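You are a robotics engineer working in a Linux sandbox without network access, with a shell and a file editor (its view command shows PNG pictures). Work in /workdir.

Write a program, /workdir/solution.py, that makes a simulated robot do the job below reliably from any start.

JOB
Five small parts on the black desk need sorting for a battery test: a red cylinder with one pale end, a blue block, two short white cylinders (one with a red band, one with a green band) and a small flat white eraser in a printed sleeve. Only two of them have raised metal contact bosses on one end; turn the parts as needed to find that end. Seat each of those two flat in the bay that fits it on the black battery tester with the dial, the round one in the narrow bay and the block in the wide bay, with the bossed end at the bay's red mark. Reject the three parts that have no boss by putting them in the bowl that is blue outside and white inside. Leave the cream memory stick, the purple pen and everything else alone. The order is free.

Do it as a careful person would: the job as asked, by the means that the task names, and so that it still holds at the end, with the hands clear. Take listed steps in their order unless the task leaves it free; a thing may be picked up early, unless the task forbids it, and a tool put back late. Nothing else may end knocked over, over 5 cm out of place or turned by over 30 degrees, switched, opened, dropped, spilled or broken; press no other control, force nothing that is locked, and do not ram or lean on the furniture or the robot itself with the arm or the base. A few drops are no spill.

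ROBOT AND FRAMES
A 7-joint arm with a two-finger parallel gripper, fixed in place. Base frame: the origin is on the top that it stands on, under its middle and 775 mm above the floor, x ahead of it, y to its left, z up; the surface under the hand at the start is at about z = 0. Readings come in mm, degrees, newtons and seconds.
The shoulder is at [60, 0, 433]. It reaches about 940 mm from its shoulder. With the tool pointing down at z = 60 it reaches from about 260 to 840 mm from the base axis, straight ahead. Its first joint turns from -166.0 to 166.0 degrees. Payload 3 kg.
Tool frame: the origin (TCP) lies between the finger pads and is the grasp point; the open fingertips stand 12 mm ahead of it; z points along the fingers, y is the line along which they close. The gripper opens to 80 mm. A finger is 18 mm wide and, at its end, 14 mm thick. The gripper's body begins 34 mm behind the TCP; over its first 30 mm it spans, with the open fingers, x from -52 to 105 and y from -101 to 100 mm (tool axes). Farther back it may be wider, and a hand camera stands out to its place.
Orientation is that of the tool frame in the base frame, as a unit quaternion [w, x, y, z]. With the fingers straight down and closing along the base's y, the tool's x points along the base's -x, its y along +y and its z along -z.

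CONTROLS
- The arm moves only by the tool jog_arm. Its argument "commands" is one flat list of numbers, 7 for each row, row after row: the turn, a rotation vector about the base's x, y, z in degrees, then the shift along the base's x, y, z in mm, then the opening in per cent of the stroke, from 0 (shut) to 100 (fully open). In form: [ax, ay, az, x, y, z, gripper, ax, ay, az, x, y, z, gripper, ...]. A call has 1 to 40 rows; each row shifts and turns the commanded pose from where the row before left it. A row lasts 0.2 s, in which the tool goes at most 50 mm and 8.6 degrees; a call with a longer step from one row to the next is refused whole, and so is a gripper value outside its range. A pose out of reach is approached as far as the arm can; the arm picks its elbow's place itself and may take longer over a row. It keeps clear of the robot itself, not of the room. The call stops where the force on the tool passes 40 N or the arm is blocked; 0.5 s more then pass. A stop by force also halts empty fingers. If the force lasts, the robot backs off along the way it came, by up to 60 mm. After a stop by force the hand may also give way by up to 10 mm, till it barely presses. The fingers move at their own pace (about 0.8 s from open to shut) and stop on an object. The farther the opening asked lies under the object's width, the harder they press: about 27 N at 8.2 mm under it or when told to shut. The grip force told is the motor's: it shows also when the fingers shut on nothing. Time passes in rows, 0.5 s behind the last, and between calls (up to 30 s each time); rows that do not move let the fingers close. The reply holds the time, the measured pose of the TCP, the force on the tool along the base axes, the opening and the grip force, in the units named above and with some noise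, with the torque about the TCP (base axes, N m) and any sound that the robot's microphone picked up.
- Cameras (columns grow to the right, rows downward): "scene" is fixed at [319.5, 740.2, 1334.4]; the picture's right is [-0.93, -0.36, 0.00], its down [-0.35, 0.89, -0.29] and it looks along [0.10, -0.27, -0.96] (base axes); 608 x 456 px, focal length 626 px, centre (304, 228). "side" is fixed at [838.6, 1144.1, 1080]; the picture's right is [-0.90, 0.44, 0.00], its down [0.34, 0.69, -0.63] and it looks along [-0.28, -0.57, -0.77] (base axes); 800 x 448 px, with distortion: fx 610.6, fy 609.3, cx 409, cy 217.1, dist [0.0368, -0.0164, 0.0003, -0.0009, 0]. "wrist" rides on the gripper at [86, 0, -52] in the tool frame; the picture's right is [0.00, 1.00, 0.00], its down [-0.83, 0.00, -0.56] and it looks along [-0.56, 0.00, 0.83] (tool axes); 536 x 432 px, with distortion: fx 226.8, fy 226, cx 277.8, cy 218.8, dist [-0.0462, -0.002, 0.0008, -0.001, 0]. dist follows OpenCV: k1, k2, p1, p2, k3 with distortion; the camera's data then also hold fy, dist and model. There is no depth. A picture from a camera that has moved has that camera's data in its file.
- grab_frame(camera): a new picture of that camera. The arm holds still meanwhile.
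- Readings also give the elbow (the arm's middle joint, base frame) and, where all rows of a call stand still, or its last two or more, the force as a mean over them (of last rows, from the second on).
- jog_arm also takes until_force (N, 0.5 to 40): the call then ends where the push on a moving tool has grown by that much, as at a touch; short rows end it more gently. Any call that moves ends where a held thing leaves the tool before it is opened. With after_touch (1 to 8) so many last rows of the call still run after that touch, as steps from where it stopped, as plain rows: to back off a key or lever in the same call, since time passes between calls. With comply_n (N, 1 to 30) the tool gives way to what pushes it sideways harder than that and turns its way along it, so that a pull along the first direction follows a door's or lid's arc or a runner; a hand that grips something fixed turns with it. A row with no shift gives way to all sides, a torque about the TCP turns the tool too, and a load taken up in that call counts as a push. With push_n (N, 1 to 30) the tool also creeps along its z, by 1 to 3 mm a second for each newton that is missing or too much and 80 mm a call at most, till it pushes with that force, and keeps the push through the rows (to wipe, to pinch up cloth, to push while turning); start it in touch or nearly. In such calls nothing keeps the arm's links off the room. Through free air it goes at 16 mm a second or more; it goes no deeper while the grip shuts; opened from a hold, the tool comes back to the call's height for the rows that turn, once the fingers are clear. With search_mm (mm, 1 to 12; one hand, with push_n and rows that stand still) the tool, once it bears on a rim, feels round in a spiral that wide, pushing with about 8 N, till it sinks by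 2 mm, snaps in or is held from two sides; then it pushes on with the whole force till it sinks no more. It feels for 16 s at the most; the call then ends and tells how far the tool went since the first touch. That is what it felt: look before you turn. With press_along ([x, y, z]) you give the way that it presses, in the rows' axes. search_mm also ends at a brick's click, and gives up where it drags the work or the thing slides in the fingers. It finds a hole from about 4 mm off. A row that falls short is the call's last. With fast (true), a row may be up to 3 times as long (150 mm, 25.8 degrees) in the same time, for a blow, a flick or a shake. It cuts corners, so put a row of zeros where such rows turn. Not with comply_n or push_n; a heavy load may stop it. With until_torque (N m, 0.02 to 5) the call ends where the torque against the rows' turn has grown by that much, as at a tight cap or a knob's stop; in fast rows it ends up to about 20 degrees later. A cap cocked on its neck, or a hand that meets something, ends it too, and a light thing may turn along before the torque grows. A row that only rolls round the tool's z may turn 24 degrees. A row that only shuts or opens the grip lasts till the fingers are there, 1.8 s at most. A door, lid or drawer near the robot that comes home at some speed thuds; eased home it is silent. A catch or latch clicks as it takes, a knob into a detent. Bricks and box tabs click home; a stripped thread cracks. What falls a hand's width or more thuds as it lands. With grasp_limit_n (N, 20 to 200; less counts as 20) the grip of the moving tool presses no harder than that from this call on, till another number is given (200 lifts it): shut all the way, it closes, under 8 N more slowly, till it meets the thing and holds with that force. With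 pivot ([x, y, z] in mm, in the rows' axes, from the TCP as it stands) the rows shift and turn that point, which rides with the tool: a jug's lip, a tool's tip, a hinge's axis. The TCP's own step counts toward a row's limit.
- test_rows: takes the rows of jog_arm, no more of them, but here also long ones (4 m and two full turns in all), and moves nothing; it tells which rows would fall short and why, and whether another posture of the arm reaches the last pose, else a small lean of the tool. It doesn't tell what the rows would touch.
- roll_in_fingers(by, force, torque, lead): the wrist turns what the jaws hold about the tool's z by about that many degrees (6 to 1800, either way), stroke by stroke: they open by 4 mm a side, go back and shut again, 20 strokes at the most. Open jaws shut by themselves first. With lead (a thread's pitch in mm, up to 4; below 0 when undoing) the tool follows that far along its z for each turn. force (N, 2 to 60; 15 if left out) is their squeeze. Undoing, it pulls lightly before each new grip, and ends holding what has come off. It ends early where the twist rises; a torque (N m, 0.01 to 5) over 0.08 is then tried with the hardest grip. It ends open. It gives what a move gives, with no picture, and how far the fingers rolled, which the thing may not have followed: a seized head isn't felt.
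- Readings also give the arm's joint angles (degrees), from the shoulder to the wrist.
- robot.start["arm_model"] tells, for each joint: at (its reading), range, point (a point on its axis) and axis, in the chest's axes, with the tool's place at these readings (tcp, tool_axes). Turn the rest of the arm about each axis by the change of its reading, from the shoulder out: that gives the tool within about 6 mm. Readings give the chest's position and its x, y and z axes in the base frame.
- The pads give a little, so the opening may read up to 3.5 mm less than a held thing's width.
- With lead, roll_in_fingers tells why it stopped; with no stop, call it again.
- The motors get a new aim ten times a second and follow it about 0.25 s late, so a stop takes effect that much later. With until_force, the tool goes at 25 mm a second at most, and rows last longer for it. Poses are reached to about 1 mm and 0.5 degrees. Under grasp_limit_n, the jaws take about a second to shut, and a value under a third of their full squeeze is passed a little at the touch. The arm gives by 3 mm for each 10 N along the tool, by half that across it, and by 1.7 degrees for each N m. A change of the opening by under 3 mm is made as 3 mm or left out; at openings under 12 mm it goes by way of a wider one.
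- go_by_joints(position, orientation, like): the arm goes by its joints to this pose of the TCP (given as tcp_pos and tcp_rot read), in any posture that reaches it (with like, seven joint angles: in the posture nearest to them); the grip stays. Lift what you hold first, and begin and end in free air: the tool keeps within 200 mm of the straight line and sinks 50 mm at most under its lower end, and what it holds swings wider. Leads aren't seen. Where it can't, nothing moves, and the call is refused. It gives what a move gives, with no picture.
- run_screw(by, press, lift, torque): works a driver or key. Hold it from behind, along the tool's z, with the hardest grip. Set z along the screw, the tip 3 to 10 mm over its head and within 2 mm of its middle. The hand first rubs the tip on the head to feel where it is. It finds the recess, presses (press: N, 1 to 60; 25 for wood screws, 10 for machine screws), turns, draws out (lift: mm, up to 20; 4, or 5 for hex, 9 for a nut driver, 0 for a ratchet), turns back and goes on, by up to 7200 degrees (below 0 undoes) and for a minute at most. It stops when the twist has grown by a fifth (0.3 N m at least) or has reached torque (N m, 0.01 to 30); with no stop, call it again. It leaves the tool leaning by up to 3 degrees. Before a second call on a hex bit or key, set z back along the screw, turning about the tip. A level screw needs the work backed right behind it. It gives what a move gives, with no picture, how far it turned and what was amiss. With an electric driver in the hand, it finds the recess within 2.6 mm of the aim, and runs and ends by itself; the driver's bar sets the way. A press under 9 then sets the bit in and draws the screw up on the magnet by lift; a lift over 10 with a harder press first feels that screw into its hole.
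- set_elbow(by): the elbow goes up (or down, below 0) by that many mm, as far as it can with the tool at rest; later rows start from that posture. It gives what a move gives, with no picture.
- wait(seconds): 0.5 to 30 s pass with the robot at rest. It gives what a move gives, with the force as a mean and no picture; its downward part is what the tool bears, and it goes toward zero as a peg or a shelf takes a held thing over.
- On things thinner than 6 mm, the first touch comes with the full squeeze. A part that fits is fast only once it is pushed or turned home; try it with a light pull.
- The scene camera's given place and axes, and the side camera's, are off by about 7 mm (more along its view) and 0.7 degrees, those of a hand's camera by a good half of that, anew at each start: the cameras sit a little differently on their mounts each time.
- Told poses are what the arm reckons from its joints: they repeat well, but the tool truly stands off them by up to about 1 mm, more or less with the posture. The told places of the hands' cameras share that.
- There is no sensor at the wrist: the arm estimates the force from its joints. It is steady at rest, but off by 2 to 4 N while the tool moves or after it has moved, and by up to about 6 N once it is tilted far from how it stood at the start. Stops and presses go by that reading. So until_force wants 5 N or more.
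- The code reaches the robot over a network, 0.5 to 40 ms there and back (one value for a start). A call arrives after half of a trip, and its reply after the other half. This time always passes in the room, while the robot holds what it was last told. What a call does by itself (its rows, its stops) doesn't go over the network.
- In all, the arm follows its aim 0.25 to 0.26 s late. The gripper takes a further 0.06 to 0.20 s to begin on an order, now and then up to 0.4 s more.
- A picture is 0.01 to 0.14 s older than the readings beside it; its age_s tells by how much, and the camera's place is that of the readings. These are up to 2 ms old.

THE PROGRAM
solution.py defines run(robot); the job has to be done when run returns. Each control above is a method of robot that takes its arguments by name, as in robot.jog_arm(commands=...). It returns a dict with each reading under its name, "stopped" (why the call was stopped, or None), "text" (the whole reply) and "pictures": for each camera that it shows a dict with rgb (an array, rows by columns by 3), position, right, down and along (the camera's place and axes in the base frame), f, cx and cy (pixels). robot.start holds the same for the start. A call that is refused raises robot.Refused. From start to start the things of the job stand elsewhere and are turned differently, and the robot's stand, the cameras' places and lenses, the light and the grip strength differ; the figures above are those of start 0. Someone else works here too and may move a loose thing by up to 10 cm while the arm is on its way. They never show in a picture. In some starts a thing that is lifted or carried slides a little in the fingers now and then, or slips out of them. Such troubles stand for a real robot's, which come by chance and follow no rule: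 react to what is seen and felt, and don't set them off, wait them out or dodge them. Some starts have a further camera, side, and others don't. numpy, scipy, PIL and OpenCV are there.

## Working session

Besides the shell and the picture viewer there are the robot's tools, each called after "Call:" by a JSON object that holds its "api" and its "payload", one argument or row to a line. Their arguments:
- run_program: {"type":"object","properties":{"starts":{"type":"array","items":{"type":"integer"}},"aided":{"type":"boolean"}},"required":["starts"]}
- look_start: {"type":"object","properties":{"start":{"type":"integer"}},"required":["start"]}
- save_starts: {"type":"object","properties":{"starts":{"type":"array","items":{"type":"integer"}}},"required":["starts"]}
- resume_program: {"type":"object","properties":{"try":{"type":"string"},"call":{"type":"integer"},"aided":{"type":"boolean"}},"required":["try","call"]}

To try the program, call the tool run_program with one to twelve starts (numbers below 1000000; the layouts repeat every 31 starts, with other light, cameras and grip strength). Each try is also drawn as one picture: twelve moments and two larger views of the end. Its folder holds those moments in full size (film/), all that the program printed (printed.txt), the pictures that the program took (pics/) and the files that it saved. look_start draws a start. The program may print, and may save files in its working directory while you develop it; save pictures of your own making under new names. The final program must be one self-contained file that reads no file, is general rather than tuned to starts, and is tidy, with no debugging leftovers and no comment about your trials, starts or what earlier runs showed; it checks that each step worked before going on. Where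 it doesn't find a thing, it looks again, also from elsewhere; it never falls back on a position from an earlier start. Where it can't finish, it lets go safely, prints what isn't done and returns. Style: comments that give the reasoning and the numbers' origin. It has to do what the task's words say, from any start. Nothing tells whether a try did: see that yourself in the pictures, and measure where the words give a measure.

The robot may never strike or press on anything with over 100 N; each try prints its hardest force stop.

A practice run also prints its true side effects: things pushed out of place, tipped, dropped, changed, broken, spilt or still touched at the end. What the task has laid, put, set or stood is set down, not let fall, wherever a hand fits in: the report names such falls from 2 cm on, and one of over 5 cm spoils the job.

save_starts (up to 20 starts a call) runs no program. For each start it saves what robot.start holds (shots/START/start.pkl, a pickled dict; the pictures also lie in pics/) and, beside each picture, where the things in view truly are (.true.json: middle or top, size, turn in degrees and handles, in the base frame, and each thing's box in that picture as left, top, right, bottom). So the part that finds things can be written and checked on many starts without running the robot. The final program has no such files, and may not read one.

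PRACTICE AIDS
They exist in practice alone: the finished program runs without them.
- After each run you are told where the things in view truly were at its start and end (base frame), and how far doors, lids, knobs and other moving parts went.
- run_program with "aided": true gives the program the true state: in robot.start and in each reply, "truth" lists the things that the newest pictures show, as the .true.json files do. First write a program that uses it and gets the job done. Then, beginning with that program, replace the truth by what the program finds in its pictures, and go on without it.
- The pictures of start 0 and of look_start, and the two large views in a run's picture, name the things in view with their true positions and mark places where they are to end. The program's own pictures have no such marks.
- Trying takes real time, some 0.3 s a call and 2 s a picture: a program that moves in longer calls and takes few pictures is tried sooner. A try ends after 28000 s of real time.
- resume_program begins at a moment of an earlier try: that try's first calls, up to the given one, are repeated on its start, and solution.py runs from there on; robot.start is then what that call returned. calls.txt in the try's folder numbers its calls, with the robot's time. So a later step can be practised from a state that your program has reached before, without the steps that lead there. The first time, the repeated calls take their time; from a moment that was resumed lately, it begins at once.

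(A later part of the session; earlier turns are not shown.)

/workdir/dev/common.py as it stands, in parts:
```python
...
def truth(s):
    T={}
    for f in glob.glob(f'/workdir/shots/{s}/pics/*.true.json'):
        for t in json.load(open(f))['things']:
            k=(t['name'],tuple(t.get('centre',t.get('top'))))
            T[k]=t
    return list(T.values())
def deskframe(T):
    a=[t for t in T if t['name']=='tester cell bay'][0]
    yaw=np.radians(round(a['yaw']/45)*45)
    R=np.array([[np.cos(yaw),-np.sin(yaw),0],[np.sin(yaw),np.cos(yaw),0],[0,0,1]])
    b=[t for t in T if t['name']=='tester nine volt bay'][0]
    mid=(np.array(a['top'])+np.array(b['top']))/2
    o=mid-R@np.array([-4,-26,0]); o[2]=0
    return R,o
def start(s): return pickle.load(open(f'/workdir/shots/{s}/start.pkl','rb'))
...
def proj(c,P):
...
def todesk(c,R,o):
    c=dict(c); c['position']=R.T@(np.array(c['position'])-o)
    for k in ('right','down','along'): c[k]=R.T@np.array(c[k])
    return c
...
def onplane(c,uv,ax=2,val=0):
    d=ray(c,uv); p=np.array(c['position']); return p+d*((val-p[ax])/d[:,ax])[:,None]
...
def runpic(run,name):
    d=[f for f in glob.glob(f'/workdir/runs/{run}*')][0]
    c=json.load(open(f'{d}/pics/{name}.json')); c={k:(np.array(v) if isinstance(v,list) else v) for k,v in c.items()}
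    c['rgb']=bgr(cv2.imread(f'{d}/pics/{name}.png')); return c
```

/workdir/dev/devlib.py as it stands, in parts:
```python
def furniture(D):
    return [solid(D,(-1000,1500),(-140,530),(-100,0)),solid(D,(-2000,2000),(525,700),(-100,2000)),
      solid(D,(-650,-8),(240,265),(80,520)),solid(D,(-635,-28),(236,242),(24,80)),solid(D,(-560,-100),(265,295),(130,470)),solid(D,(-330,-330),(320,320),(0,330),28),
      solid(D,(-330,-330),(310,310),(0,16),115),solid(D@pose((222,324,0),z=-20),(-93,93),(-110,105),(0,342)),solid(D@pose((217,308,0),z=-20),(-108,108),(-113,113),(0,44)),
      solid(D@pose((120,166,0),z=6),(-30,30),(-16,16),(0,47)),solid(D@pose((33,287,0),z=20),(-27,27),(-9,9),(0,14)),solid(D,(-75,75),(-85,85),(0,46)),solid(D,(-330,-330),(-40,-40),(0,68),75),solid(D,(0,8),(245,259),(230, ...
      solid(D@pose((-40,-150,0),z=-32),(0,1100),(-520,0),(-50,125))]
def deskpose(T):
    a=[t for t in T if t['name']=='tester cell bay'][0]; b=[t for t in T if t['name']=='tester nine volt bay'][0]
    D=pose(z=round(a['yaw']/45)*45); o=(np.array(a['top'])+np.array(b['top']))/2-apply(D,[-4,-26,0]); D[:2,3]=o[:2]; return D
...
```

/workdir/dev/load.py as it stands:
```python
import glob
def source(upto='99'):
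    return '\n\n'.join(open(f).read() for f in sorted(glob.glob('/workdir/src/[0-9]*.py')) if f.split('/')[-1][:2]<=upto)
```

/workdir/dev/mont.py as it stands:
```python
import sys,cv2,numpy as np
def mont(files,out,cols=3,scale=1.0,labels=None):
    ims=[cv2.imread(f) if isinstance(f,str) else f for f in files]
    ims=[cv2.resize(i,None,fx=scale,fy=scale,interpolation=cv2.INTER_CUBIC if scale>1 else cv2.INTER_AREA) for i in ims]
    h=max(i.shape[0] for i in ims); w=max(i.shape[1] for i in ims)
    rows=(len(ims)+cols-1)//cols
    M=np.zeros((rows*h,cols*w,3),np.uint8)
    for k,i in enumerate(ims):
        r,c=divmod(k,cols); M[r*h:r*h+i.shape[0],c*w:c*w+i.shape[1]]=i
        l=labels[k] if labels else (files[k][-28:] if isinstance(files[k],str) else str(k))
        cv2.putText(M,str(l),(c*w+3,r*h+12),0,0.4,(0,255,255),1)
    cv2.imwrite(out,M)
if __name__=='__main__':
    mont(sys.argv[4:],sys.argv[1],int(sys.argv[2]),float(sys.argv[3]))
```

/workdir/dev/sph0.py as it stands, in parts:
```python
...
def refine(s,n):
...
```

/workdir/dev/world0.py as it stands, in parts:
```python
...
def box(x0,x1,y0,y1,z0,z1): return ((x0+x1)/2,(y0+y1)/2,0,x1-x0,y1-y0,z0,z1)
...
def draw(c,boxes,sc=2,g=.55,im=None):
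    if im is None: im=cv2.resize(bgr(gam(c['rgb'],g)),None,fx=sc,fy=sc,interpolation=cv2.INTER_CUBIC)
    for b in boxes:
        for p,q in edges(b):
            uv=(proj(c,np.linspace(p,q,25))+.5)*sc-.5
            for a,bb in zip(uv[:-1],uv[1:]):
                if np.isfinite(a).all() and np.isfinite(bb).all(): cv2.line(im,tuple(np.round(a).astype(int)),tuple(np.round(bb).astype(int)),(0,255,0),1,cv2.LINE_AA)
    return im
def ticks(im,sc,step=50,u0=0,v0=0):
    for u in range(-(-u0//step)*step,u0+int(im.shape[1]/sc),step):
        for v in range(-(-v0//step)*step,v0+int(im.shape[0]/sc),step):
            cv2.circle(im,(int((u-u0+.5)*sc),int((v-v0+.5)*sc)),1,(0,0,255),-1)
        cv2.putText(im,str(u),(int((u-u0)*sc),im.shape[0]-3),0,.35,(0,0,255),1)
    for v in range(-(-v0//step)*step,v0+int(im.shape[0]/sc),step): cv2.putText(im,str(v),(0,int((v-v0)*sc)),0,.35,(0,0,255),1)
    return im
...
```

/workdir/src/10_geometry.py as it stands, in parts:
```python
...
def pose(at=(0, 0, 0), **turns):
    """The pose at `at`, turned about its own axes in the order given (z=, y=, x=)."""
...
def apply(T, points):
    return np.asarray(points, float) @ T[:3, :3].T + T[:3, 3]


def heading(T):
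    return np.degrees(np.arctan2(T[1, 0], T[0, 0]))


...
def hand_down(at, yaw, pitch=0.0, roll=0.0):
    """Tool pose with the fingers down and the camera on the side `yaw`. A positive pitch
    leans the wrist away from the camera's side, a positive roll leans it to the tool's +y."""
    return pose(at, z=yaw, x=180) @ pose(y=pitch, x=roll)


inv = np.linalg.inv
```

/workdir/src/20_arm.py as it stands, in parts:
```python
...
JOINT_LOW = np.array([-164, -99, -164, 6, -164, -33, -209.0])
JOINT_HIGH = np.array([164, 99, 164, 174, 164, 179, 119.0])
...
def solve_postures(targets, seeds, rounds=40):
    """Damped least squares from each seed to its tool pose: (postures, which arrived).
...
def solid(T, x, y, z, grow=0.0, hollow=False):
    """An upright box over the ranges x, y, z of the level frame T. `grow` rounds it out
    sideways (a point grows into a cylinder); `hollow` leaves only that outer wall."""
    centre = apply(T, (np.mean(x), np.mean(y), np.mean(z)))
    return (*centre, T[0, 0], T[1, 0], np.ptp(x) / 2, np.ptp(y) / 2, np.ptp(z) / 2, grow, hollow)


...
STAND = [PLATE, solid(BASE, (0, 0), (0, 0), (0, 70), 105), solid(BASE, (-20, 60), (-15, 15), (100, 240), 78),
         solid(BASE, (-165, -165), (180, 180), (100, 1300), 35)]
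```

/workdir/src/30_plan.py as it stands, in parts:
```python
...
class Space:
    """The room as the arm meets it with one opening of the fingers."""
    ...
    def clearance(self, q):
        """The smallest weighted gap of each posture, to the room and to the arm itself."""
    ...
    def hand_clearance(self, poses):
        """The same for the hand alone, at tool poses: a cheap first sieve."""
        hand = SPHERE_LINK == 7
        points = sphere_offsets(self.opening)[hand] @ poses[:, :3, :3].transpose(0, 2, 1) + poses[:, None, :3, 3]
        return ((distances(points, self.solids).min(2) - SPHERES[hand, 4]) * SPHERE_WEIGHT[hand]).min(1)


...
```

Call:
{"api": "run_program", "payload": {
  "starts": [13],
  "aided": true
}}

```text
start 13: the program crashed; ended at 37 s after 26 calls; force stops 0; side effects: none; picture: runs/004_start13/film.png
truly, at the start (base frame, mm): aa cell middle [314.0, 353.0, 7.0], turned 25.0 degrees; tester cell bay top [222.0, 231.0, 37.0], turned -135.0 degrees; nine volt battery middle [354.0, 251.0, 9.0], turned 65.0 degrees; tester nine volt bay top [171.0, 180.0, 37.0], turned -135.0 degrees; cartridge fuse middle [383.0, 325.0, 5.0], turned -135.0 degrees; cereal bowl middle [417.0, 445.0, 34.0], turned -135.0 degrees; cartridge fuse middle [230.0, 340.0, 5.0], turned -115.0 degrees; eraser middle [609.0, 15.0, 4.0], turned -21.0 degrees; pen middle [441.0, 248.0, 5.0], turned -129.0 degrees; battery tester middle [212.0, 184.0, 23.0], turned -135.0 degrees; battery tester button middle [215.0, 113.0, 38.0], slid to -0.0 (shut 0.0, open 3.0); sticky note middle [484.0, 117.0, 70.0], turned -135.0 degrees; sticky note middle [552.0, 185.0, 62.0], turned -135.0 degrees; white charging cord middle [521.0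, 246.0, 2.0]; sticky note middle [428.0, 62.0, 69.0], turned -135.0 degrees; middle desk drawer middle [463.0, 408.0, -89.0], slid to 0.0 (shut 0.0, open 312.0)
truly, at the end (base frame, mm): aa cell middle [314.0, 353.0, 7.0], turned 25.0 degrees; tester cell bay top [222.0, 231.0, 37.0], turned -135.0 degrees; nine volt battery middle [354.0, 251.0, 9.0], turned 65.0 degrees; tester nine volt bay top [171.0, 180.0, 37.0], turned -135.0 degrees; cartridge fuse middle [383.0, 325.0, 5.0], turned -135.0 degrees; cereal bowl middle [417.0, 445.0, 34.0], turned -135.0 degrees; cartridge fuse middle [230.0, 340.0, 5.0], turned -115.0 degrees; eraser middle [609.0, 15.0, 4.0], turned -21.0 degrees; battery tester middle [212.0, 184.0, 23.0], turned -135.0 degrees; pen middle [441.0, 248.0, 5.0], turned -129.0 degrees; battery tester button middle [215.0, 113.0, 38.0], slid to -0.0 (shut 0.0, open 3.0); white charging cord middle [521.0, 246.0, 2.0]; middle desk drawer middle [463.0, 408.0, -89.0], slid to 0.0 (shut 0.0, open 312.0); pocket camera middle [244.0, -18.0, 21.0], turned -129.0 degrees
truly, parts that move: battery tester button slides from 0 (shut) to 3 (open) mm: -0 at the start, -0 to -0 on the way, -0 at the end; middle desk drawer slides from 0 (shut) to 312 (open) mm: 0 at the start, 0 to 0 on the way, 0 at the end; camera record button slides from 0 (shut) to 3 (open) mm: -0 at the start, -0 to -0 on the way, -0 at the end; battery tester needle turns from 0 (shut) to 76 (open) degrees: -0 at the start, -0 to -0 on the way, -0 at the end; computer power button slides from 0 (shut) to 3 (open) mm: -0 at the start, -0 to -0 on the way, -0 at the end
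1.3  0.1  1.1 -0.3 -0.9] [ 0.1 -0.6  0.6] travel 340 t 1.9 None
joints [ 49. -19. -53. 131. -24.  70. -36.] err [ 1.1 -0.6 -0.9  0.  -0.5  0.1  0.4] [-0.1 -0.2  0.2] travel 240 t 1.3 None
goal [ 55. -13. -50. 105.  -4.  76. -40.] clear 24.0
joints [ 54. -18. -49. 120. -13.  73. -38.] err [ 1.4 -0.3 -1.1 -0.2 -0.6  0.2  0.3] [0.5 0.5 0.4] travel 101 t 1.7 None
joints [ 55. -13. -50. 105.  -4.  76. -40.] err [-0.7  0.4  0.6 -0.2  0.3  0.2 -0.3] [ 0.   0.2 -0.3] travel 122 t 1.2 None
goal [ 46.   7. -52. 119. -10.  83. -28.] clear 5.0
joints [ 46.   7. -52. 119. -10.  83. -28.] err [-0.7 -0.   0.8 -0.1 -0.   0.3  0.3] [-1.  -0.2  0.1] travel 221 t 1.4 None
goal [ 39. -31. -32. 129. -34.  69.  65.] clear 77.0
joints [ 45.   0. -47. 122. -15.  80.  -6.] err [ 3.1 -0.2 -3.   0.1 -0.2 -0.   0.1] [-0.3  0.1  0.5] travel 82 t 1.9 None
joints [ 42. -14. -42. 124. -22.  73.  19.] err [-0.3  0.1  0.2  0.   0.3 -0.  -0.1] [-0.1 -0.2 -0. ] travel 165 t 1.3 None
joints [ 39. -31. -32. 129. -34.  69.  65.] err [ 1.  -0.3 -0.8 -0.2 -0.4  0.3  0.2] [ 0.2 -0.1  0.2] travel 199 t 1.8 None
goal [ 56.  -4.   3. 155. -18.  33. -61.] clear 133.0
joints [ 47. -21. -16. 131. -31.  47.  21.] err [-1.9  0.1  1.7  0.2  0.9 -0.5 -0.6] [-0.2  0.3 -0.4] travel 196 t 3.0 None
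joints [ 56.  -4.   3. 155. -18.  33. -61.] err [ 1.  -0.1 -1.   0.1 -0.4 -0.1  0.3] [-0.6 -0.3  0.2] travel 320 t 2.6 None
goal [102. -76. -82. 167. -79.  78. 103.] clear 50.0
Traceback (most recent call last):
  File "solution.py", line 353, in run
    if b.goto(D@hand_down(at,yaw,p),S): b.look()
       ~~~~~~^^^^^^^^^^^^^^^^^^^^^^^^^
  File "solution.py", line 339, in goto
    for x in path[1:]: s.joints(x)
                       ~~~~~~~~^^^
  File "solution.py", line 327, in joints
    s.note(s.r.go_by_joints(position=T[:3,3].tolist(),orientation=np.roll(Rotation.from_matrix(T[:3,:3]).as_quat(),1).tolist(),like=q.tolist()))
           ~~~~~~~~~~~~~~~~^^^^^^^^^^^^^^^^^^^^^^^^^^^^^^^^^^^^^^^^^^^^^^^^^^^^^^^^^^^^^^^^^^^^^^^^^^^^^^^^^^^^^^^^^^^^^^^^^^^^^^^^^^^^^^^^^^^^
Refused: it found no way there; nothing moved
```

```bash
cd /workdir; d=$(ls -d runs/* | tail -1); echo $d; cut -c1-220 $d/printed.txt | head -40; ls $d/pics | grep png
```

```text
runs/004_start13
jog [314.6 369.2 306.6] -> [314.7, 369.2, 306.5] dq [ 0.  0.  0.  0.  0. -0.  0.] [-0.1, 0.0, 0.1] 0.0 None []
goal [  71.   30.  -13.  144. -157.  -29.   -9.] clear 87.0
joints [ 61.  12.  -6. 145. -80.   5.  26.] err [-2.4  0.1  2.4 -0.1 -0.3  0.5  0.1] [-0.1  0.  -1.2] travel 402 t 4.7 None
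joints [  71.   30.  -13.  144. -157.  -29.   -9.] err [ 0.1 -0.1 -0.5  0.2  0.5  0.1 -0.9] [ 0.3 -0.1  0.2] travel 398 t 2.5 None
would fall short: row 4, 5, 6, 7, 8 (row 4: the arm would meet the robot's body; short by 4.0 mm and 0.0 degrees; no clear posture reaches the last pose from here)
jog [135. 200.  95.] -> [134.9, 199.1, 118.4] dq [ 4.4 -4.  -4.6  2.2  1.4 -2.8 -1.4] [0.1, 1.3, 2.4] 0.0 None []
clock: 11.9
tcp_pos: [134.9, 199.1, 118.4]
tcp_rot: [0.066, 0.91, 0.377, -0.16]
wrist_force: [0.1, 1.3, 2.4]
wrist_torque: [-0.1, -0.02, -0.03]
width: 0.0
grip_force: 23.3
joint angles: [71.7, 32.6, -14.6, 143.5, -152.6, -27.2, -13.9]
elbow: [154.0, 219.1, 655.9]
joints allow a turn about the tool's z of: [0.0, 0.0]
chest position: [-0.1, 0.1, 432.8]
chest axes: [[1.0, 0.0, 0.0], [0.0, 1.0, 0.0], [0.0, 0.0, 1.0]]
jog [135. 200. 135.] -> [134.8, 200.6, 135.8] dq [ 0.1 -0.2  0.   0.1  0.   0.1  0.1] [0.4, 0.3, 0.9] 0.0 None []
jog [134.8 200.6 135.8] -> [134.8, 200.6, 135.5] dq [ 0.   0.1  0.  -0.   0.1  0.   0. ] [0.6, 0.1, 0.8] 79.5 None []
goal [ 49. -19. -53. 131. -24.  70. -36.] clear 24.0
joints [  67.    7.  -26.  129. -104.   10.  -17.] err [-2.5 -0.1  2.4 -0.  -0.1  0.  -0.3] [ 0.7 -0.4  0.2] travel 354 t 3.6 None
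joints [ 59. -15. -35. 115. -52.  44. -23.] err [-1.6  0.2  1.3  0.1  1.1 -0.3 -0.9] [ 0.1 -0.6  0.6] travel 340 t 1.9 None
joints [ 49. -19. -53. 131. -24.  70. -36.] err [ 1.1 -0.6 -0.9  0.  -0.5  0.1  0.4] [-0.1 -0.2  0.2] travel 240 t 1.3 None
goal [ 55. -13. -50. 105.  -4.  76. -40.] clear 24.0
joints [ 54. -18. -49. 120. -13.  73. -38.] err [ 1.4 -0.3 -1.1 -0.2 -0.6  0.2  0.3] [0.5 0.5 0.4] travel 101 t 1.7 None
joints [ 55. -13. -50. 105.  -4.  76. -40.] err [-0.7  0.4  0.6 -0.2  0.3  0.2 -0.3] [ 0.   0.2 -0.3] travel 122 t 1.2 None
goal [ 46.   7. -52. 119. -10.  83. -28.] clear 5.0
joints [ 46.   7. -52. 119. -10.  83. -28.] err [-0.7 -0.   0.8 -0.1 -0.   0.3  0.3] [-1.  -0.2  0.1] travel 221 t 1.4 None
goal [ 39. -31. -32. 129. -34.  69.  65.] clear 77.0
joints [ 45.   0. -47. 122. -15.  80.  -6.] err [ 3.1 -0.2 -3.   0.1 -0.2 -0.   0.1] [-0.3  0.1  0.5] travel 82 t 1.9 None
joints [ 42. -14. -42. 124. -22.  73.  19.] err [-0.3  0.1  0.2  0.   0.3 -0.  -0.1] [-0.1 -0.2 -0. ] travel 165 t 1.3 None
joints [ 39. -31. -32. 129. -34.  69.  65.] err [ 1.  -0.3 -0.8 -0.2 -0.4  0.3  0.2] [ 0.2 -0.1  0.2] travel 199 t 1.8 None
goal [ 56.  -4.   3. 155. -18.  33. -61.] clear 133.0
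joints [ 47. -21. -16. 131. -31.  47.  21.] err [-1.9  0.1  1.7  0.2  0.9 -0.5 -0.6] [-0.2  0.3 -0.4] travel 196 t 3.0 None
joints [ 56.  -4.   3. 155. -18.  33. -61.] err [ 1.  -0.1 -1.   0.1 -0.4 -0.1  0.3] [-0.6 -0.3  0.2] travel 320 t 2.6 None
goal [102. -76. -82. 167. -79.  78. 103.] clear 50.0
Traceback (most recent call last):
000_scene.png
000_side.png
000_wrist.png
008_wrist.png
009_side.png
016_wrist.png
020_wrist.png
022_wrist.png
027_wrist.png
031_wrist.png
```

```bash
cd /workdir/dev; cat > o4.py <<'E'
from world0 import *
R,o=deskframe(truth(13))
B=[box(-650,-8,241,263,80,520),box(-560,-100,263,290,130,470),box(-352,-308,298,342,0,330),(222,324,-20,186,210,44,342),(217,308,-20,215,225,0,44),box(-445,-215,195,425,0,14),box(-1000,350,-140,500,-100,0)]
ims=[ticks(draw(todesk(runpic('004',n+'_wrist'),R,o),B,1.6,.5),1.6) for n in ('016','020','022','027')]
mont(ims,'/tmp/a.png',2,1)
E
python3 o4.py
```

```text
(no output)
```

View /tmp/a.png

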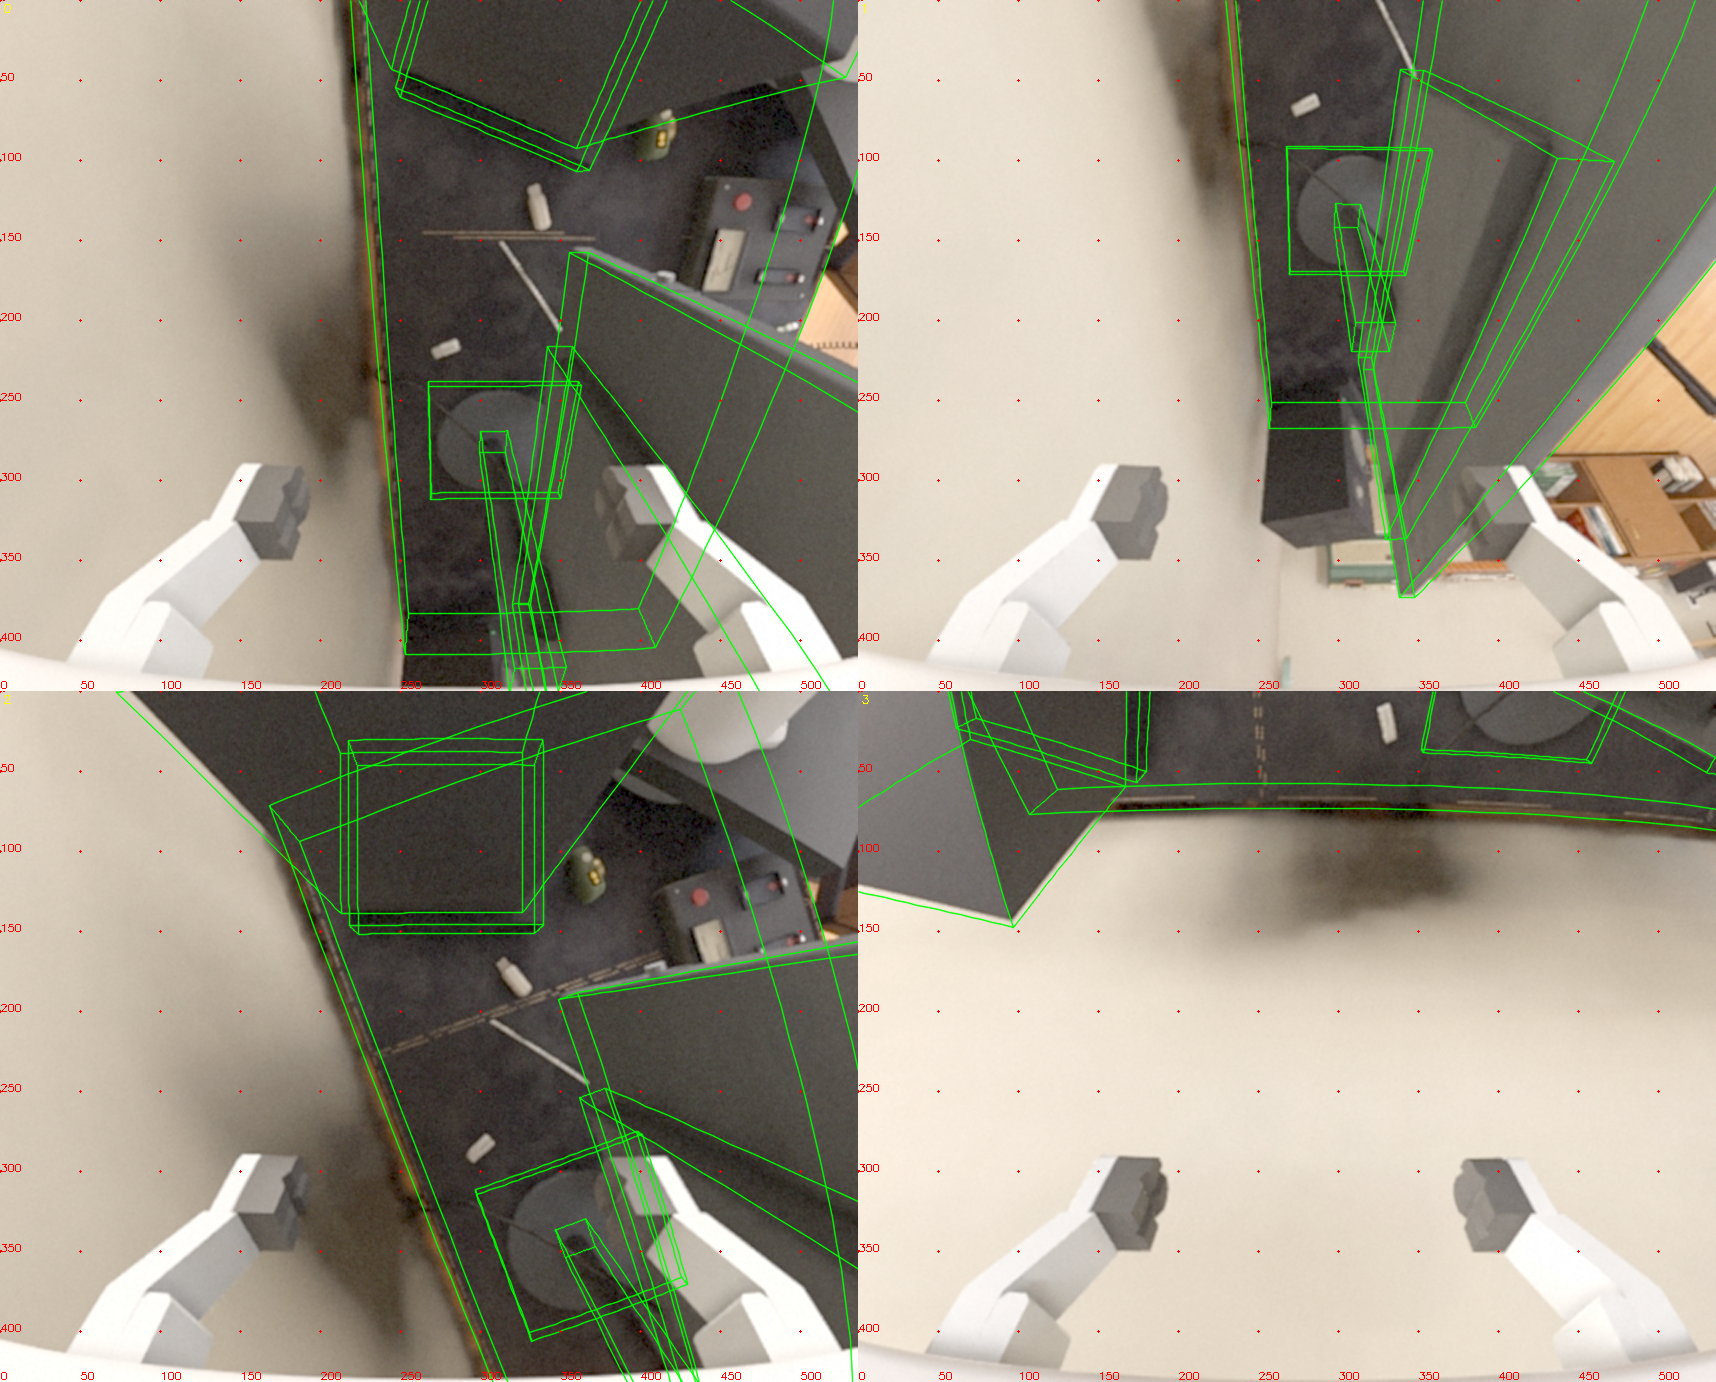

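```bash
cd /workdir/dev; cat > o5.py <<'E'
from sph0 import *
R,o=deskframe(truth(13))
def z(c,u0,v0,w,h,sc,lo=0,hi=70):
    im=cv2.GaussianBlur(bgr(c['rgb']).astype(np.float32),(0,0),.7)[v0:v0+h,u0:u0+w]
    im=np.clip((im-lo)/(hi-lo),0,1)**.8*255
    return ticks(cv2.resize(im.astype(np.uint8),None,fx=sc,fy=sc,interpolation=cv2.INTER_CUBIC),sc,20,u0,v0)
ims=[z(runpic('004','020_wrist'),240,20,240,340,2.3,0,50),z(runpic('004','016_wrist'),256,92,280,340,2.3,0,50),z(start(8)['pictures']['side'],220,40,200,400,1.95,0,90)]
mont(ims,'/tmp/a.png',3,1)
E
python3 o5.py
```

```text
(no output)
```

View /tmp/a.png

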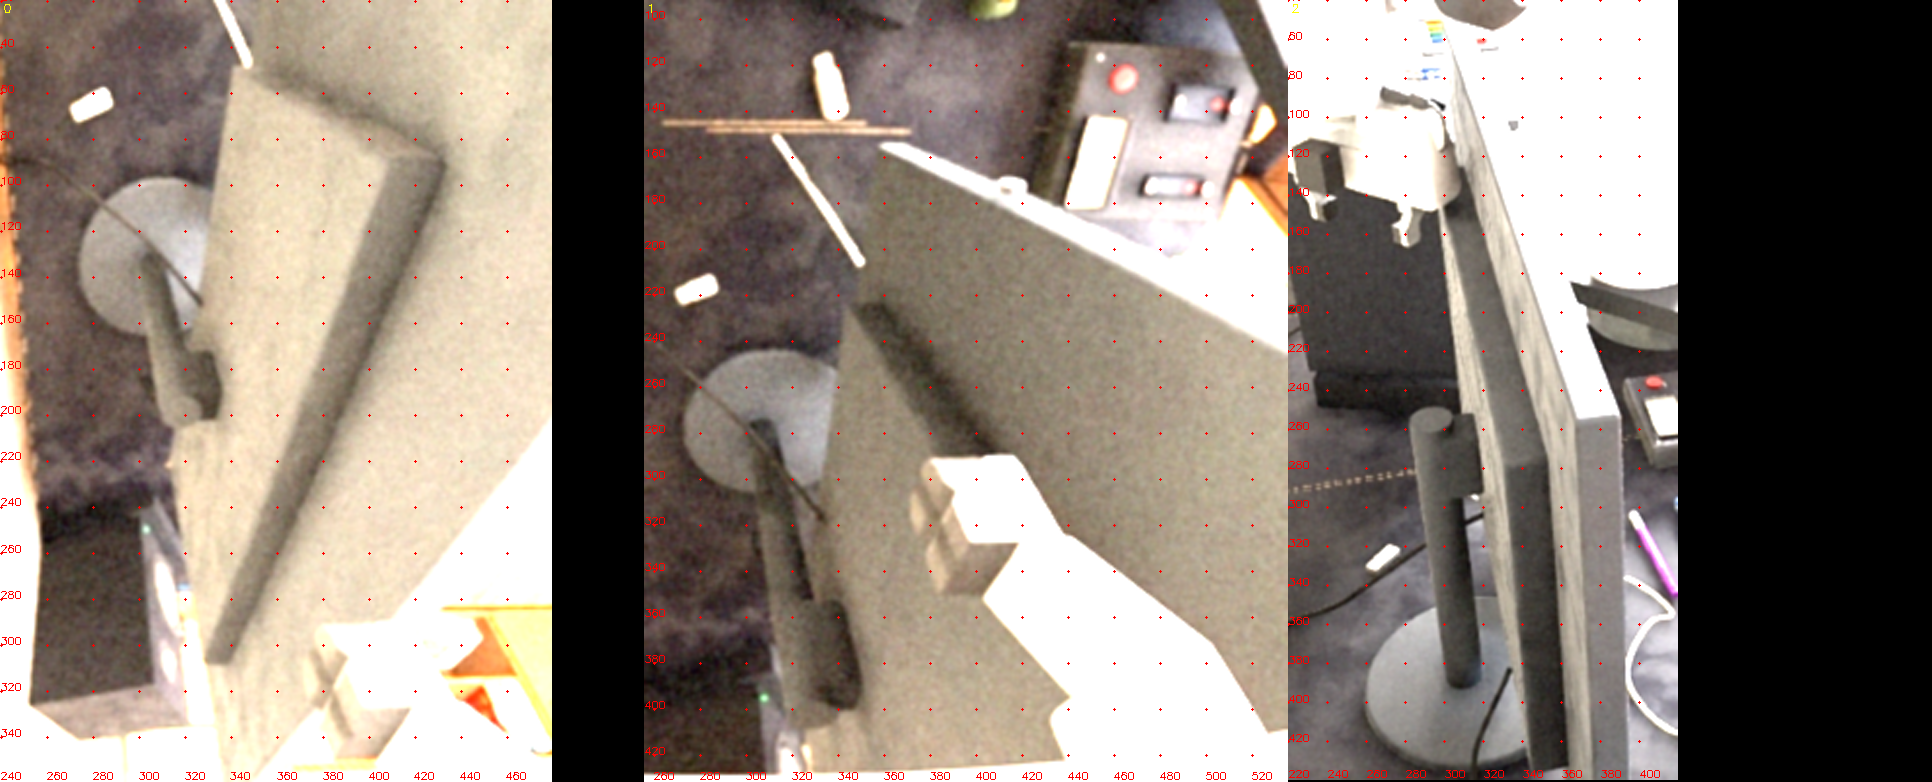

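```bash
cd /workdir/dev; cat > o6.py <<'E'
from sph0 import *
np.set_printoptions(precision=0,suppress=True)
R,o=deskframe(truth(13))
a,b,c=[todesk(runpic('004',n+'_wrist'),R,o) for n in ('020','016','022')]; s=todesk(refine(8,'side')[0],R,o)
for n,O in dict(br=[(a,(341,48)),(b,(344,225))],tlo=[(a,(329,308)),(s,(331,275))],tli=[(a,(339,309)),(s,(352,273))],ct=[(a,(319,198)),(b,(333,398)),(s,(293,256))],cf=[(a,(305,133)),(b,(307,277)),(s,(310,388))],cab=[(a,(328,152)),(b,(334,319))]).items():
    print(n,*tri([(c,np.array(u,float)) for c,u in O]))
print('tr inner',onplane(a,[(433,89)],1,263),'outer',onplane(a,[(409,86)],1,287),onplane(b,[(358,223)],1,263))
print('panel corner',onplane(b,[(358,155)],1,263),onplane(s,[(367,255),(390,254)],0,-650))
print('disc',onplane(a,[(273,135),(310,97),(305,166)],2,12),onplane(b,[(273,277),(308,244)],2,12))
# cable: intersect planes
for u in [(280,103),(250,89),(300,122)]:
    best=min(((np.abs(np.array(tri([(a,np.array(u,float)),(b,v)])[1])).sum(),tuple(v)) for v in np.r_[np.linspace((256,238),(290,265),30),np.linspace((290,265),(334,319),30)]))
    print(tri([(a,np.array(u,float)),(b,np.array(best[1]))]))
# piano corners
O={}
ims=[]
for k in [(13,'side'),(8,'side'),(2,'scene'),(5,'scene'),(15,'scene'),(4,'side')]:
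    R,o=deskframe(truth(k[0])); cc=todesk(refine(*k)[0],R,o)
    x,y,ang,L,W=-28,-175,-30,1000,360; cs,sn=np.cos(np.radians(ang)),np.sin(np.radians(ang))
    im=draw(cc,[(x+cs*L/2+sn*W/2,y+sn*L/2-cs*W/2,ang,L,W,-25,115)],1.5); u,v=proj(cc,[0,-250,60])[0]*1.5
    x0=int(np.clip(u-250,0,im.shape[1]-500)); y0=int(np.clip(v-200,0,im.shape[0]-400)); ims.append(im[y0:y0+400,x0:x0+500])
mont(ims,'/tmp/a.png',3,1)
E
python3 o6.py
```

```text
br [-105.  290.  153.] [array([-1.,  0.]), array([ 1., -0.])]
tlo [-542.  287.  416.] [array([-1., -0.]), array([ 1., -1.])]
tli [-545.  264.  417.] [array([-1., -0.]), array([ 1., -0.])]
ct [-326.  321.  297.] [array([-0., -0.]), array([-2.,  0.]), array([ 3., -1.])]
cf [-325.  323.    7.] [array([-1.,  1.]), array([-0., -1.]), array([ 1., -1.])]
cab [-294.  291.  176.] [array([-1.,  0.]), array([1., 0.])]
tr inner [[-106.  263.  419.]] outer [[-104.  287.  421.]] [[-109.  263.  139.]]
panel corner [[ -2. 263.  92.]] [[-650.  263.  515.]
 [-650.  241.  512.]]
disc [[-327.  412.   12.]
 [-225.  317.   12.]
 [-427.  313.   12.]] [[-325.  412.   12.]
 [-225.  327.   12.]]
(array([-222.,  394.,   74.]), [array([ 0., -0.]), array([-0.,  0.])])
(array([-206.,  459.,   17.]), [array([ 3., -0.]), array([-4.,  0.])])
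(array([-252.,  349.,  112.]), [array([-0.,  0.]), array([0., 0.])])
```

View /tmp/a.png

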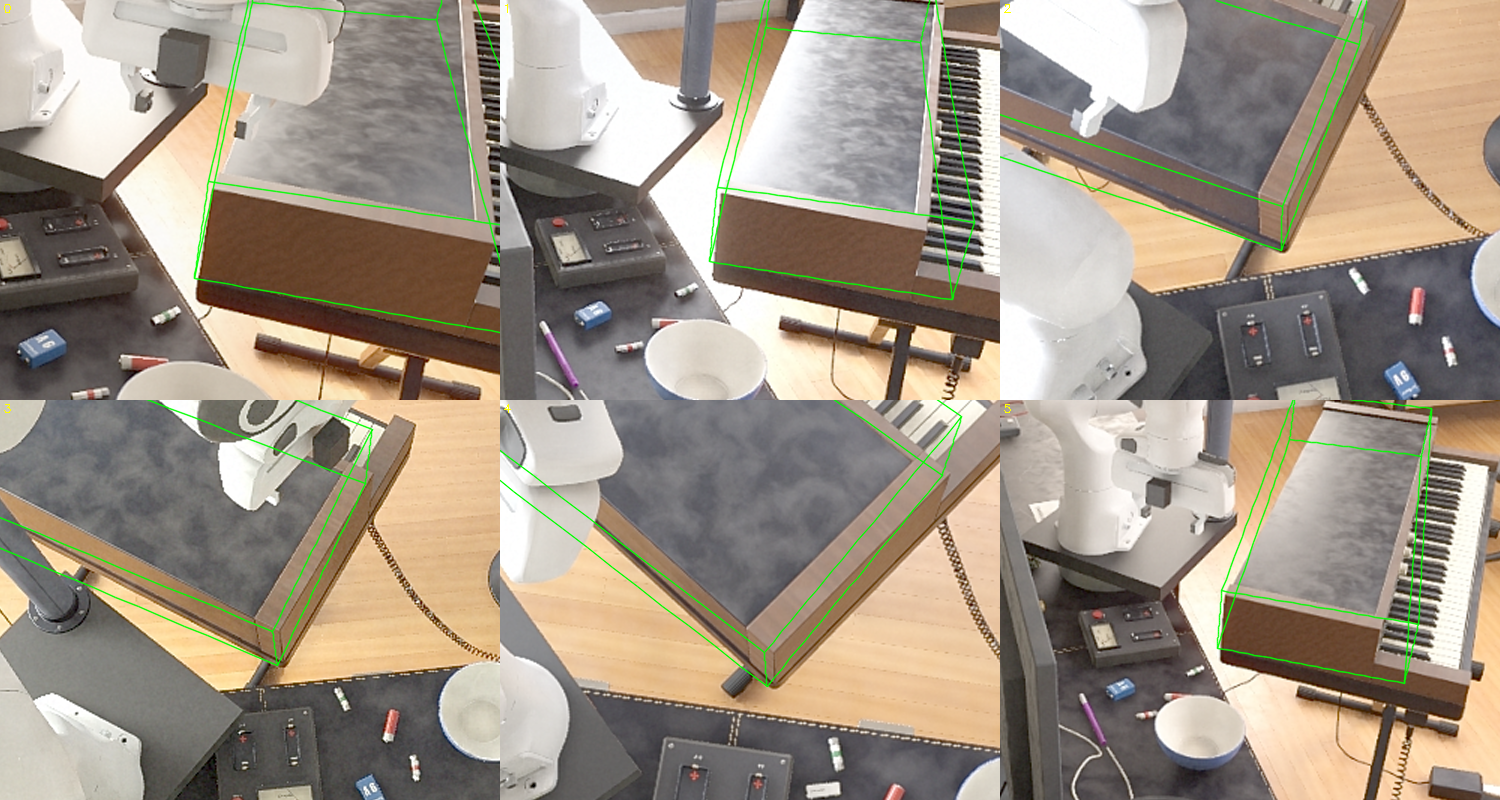

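```bash
cd /workdir/dev; python3 - <<'E'
import re
s=open('devlib.py').read()
new='''def furniture(D):
    return [solid(D,(-1000,1500),(-140,530),(-100,0)),solid(D,(-2000,2000),(525,700),(-100,2000)),
      solid(D,(-648,-3),(240,264),(83,516)),solid(D,(-635,-28),(238,241),(24,83)),solid(D,(-547,-104),(264,289),(143,421)),solid(D,(-326,-326),(290,321),(0,299),20),
      solid(D,(-326,-326),(316,316),(0,13),101),solid(D@pose((222,324,0),z=-20),(-93,93),(-105,105),(0,342)),solid(D@pose((217,308,0),z=-20),(-108,108),(-113,113),(0,44)),
      solid(D@pose((120,166,0),z=6),(-30,30),(-16,16),(0,47)),solid(D@pose((33,287,0),z=20),(-27,27),(-9,9),(0,14)),solid(D,(-75,75),(-85,85),(0,46)),solid(D,(-330,-330),(-40,-40),(0,68),75),solid(D,(-3,4),(245,259),(230,248)),
      solid(D@pose((-28,-175,0),z=-32),(0,1200),(-540,0),(-50,115))]
'''
open('devlib.py','w').write(new+s[s.index('def deskpose'):])
E
cat > t_feas.py <<'E'
from common import *
import load,time; exec(load.source('30')); exec(open('devlib.py').read())
rng=np.random.default_rng(0)
for s in range(31):
    T=truth(s); D=deskpose(T); e=[t for t in T if t['name']=='eraser'][0]; t0=time.time()
    P=[];L=[]
    for turn in range(0,360,10):
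        for pitch in range(-60,61,10):
            for sh in (-8,0,8):
                al=abs((turn+90)%180-90)
                if sh and al>20: continue
                at=apply(pose(e['centre'][:2],z=e['yaw']),(sh,0,1.5+9*abs(np.sin(np.radians(pitch)))))
                P.append(hand_down(at,e['yaw']+turn,pitch)@pose((0,0,-12))); L.append((turn,pitch,sh,min(al,90-al)))
    P=np.array(P); L=np.array(L)
    F=furniture(D); F[0]=solid(D,(-1000,1500),(-140,530),(-100,-5))
    sp=Space(F+STAND,40); hc=sp.hand_clearance(P); ok=hc>6; P=P[ok]; L=L[ok]
    n=max(12,min(100,6000//max(1,len(P)))); tg=np.repeat(P,n,0); q,ok=solve_postures(tg,rng.uniform(JOINT_LOW,JOINT_HIGH,(len(tg),7)))
    c=np.full(len(q),-99.); c[ok]=sp.clearance(q[ok]); c=c.reshape(-1,n).max(1); out=[]
    for al,lim in ((0,30),(0,60),(20,30),(20,60),(45,60)):
        m=(np.abs(L[:,1])<=lim)&(L[:,3]<=al)
        if m.any(): k=np.argmax(c-1000*~m); out.append(f'{L[k][:3].tolist()}:{c[k]:.0f}')
        else: out.append('-')
    print(s,apply(inv(D),e['centre'])[:2].round(),round((e['yaw']-heading(D))%180),*out,round(time.time()-t0,1))
E
python3 t_feas.py
```

```text
0 [ 26. 221.] 36 - - [160, 10, 8]:-21 [160, 10, 8]:-21 [240, -10, 0]:1 0.2
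1 [-26. 165.] 38 - - [70, 30, 0]:13 [70, 30, 0]:13 [70, 30, 0]:13 0.2
2 [  6. 225.] 51 - - - [20, 60, -8]:-14 [230, -20, 0]:8 0.1
3 [-91. 332.] 18 [90, -20, 0]:-6 [90, -20, 0]:-6 [200, 30, 8]:10 [200, 50, -8]:23 [200, 50, -8]:23 1.3
4 [-183.  342.] 163 [90, 30, 0]:4 [90, 30, 0]:4 [90, 30, 0]:4 [90, 30, 0]:4 [50, 50, 0]:24 0.9
5 [-92. 327.] 69 [0, -10, -8]:-3 [0, -10, -8]:-3 [350, -10, 0]:11 [250, 50, 0]:17 [150, 50, 0]:22 0.9
6 [-183.  339.] 105 [180, 30, 8]:2 [90, 60, 0]:6 [190, 30, 8]:10 [110, 50, 0]:21 [110, 50, 0]:21 0.9
7 [ -7. 344.] 144 [0, 30, -8]:8 [0, 50, 0]:14 [340, 30, -8]:18 [340, 30, -8]:18 [240, 10, 0]:20 0.9
8 [-145.  388.] 136 [0, -20, 0]:6 [0, -20, 0]:6 [190, -20, 8]:12 [190, -20, 8]:12 [60, 40, 0]:26 0.8
9 [-128.  185.] 60 [180, -20, -8]:23 [180, -20, -8]:23 [190, -20, 0]:32 [190, -20, 0]:32 [190, -20, 0]:32 0.7
10 [-47. 125.] 107 [180, 10, -8]:29 [180, 10, -8]:29 [180, 10, -8]:29 [180, 10, -8]:29 [180, 10, -8]:29 0.8
11 [ 45. 138.] 105 [90, 20, 0]:7 [90, 20, 0]:7 [340, 10, -8]:27 [340, 10, -8]:27 [330, 10, 0]:28 0.4
12 [-17. 286.] 139 - - - [170, 60, 0]:14 [170, 60, 0]:14 0.1
13 [-161.  400.] 114 [0, -10, 0]:2 [0, -10, 0]:2 [80, 30, 0]:14 [80, 30, 0]:14 [80, 30, 0]:14 0.8
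14 [ 30. 140.] 23 [180, 20, 8]:7 [180, 20, 8]:7 [180, 20, 8]:7 [180, 20, 8]:7 [180, 20, 8]:7 0.1
15 [-114.  -54.] 15 [180, 30, 8]:34 [180, 30, 8]:34 [200, 30, 0]:34 [200, 30, 0]:34 [200, 30, 0]:34 0.8
16 [ 48. 198.] 52 - - [290, 10, 0]:-21 [10, 40, -8]:8 [130, 0, 0]:14 0.3
17 [-224.  199.] 129 - [0, 60, -8]:20 [160, -20, -8]:28 [350, 50, -8]:34 [350, 50, -8]:34 0.5
18 [-162.  308.] 23 [270, -20, 0]:-44 [90, 60, 0]:-41 [250, -20, 0]:-41 [20, 60, 0]:13 [20, 60, 0]:13 0.5
19 [-70. 319.] 72 [0, -10, 0]:6 [0, -10, 0]:6 [0, -10, 0]:6 [160, 40, 8]:16 [150, 50, 0]:22 0.9
20 [-119.  316.] 36 - [180, 60, 0]:24 [70, -20, 0]:-16 [180, 60, 0]:24 [180, 60, 0]:24 0.6
21 [-326.   76.] 60 [0, -20, -8]:32 [0, -20, -8]:32 [10, -20, -8]:32 [10, -20, -8]:32 [10, -20, -8]:32 0.8
22 [-295.   83.] 70 [180, -20, 8]:31 [180, -20, 8]:31 [160, -20, 0]:32 [160, -20, 0]:32 [310, 40, 0]:34 0.8
23 [-44. 202.] 70 - [180, 50, 0]:4 [20, 0, 8]:-7 [180, 50, 0]:4 [180, 50, 0]:4 0.2
24 [-97. -27.] 100 [90, 30, 0]:33 [90, 30, 0]:33 [80, 30, 0]:33 [70, 40, 0]:34 [70, 40, 0]:34 0.6
25 [-46. 175.] 35 - - [20, -20, 0]:11 [250, 40, 0]:12 [240, 40, 0]:17 0.2
26 [-170.  374.] 54 [0, 30, 8]:2 [0, 30, 8]:2 [340, 30, -8]:19 [340, 30, -8]:19 [330, 40, 0]:28 0.8
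27 [-85. 139.] 104 [180, 20, 0]:27 [180, 20, 0]:27 [190, 20, 0]:32 [190, 20, 0]:32 [190, 20, 0]:32 0.8
28 [-19. 282.] 31 - [270, 60, 0]:-1 - [280, 60, 0]:7 [280, 60, 0]:7 0.1
29 [-56. 197.] 115 - [0, 50, 8]:5 [160, 0, -8]:-2 [0, 50, 8]:5 [0, 50, 8]:5 0.3
30 [-184.  350.] 57 [0, 30, 0]:10 [0, 30, 0]:10 [0, 30, 0]:10 [340, 40, 0]:23 [340, 40, 0]:23 0.8
```

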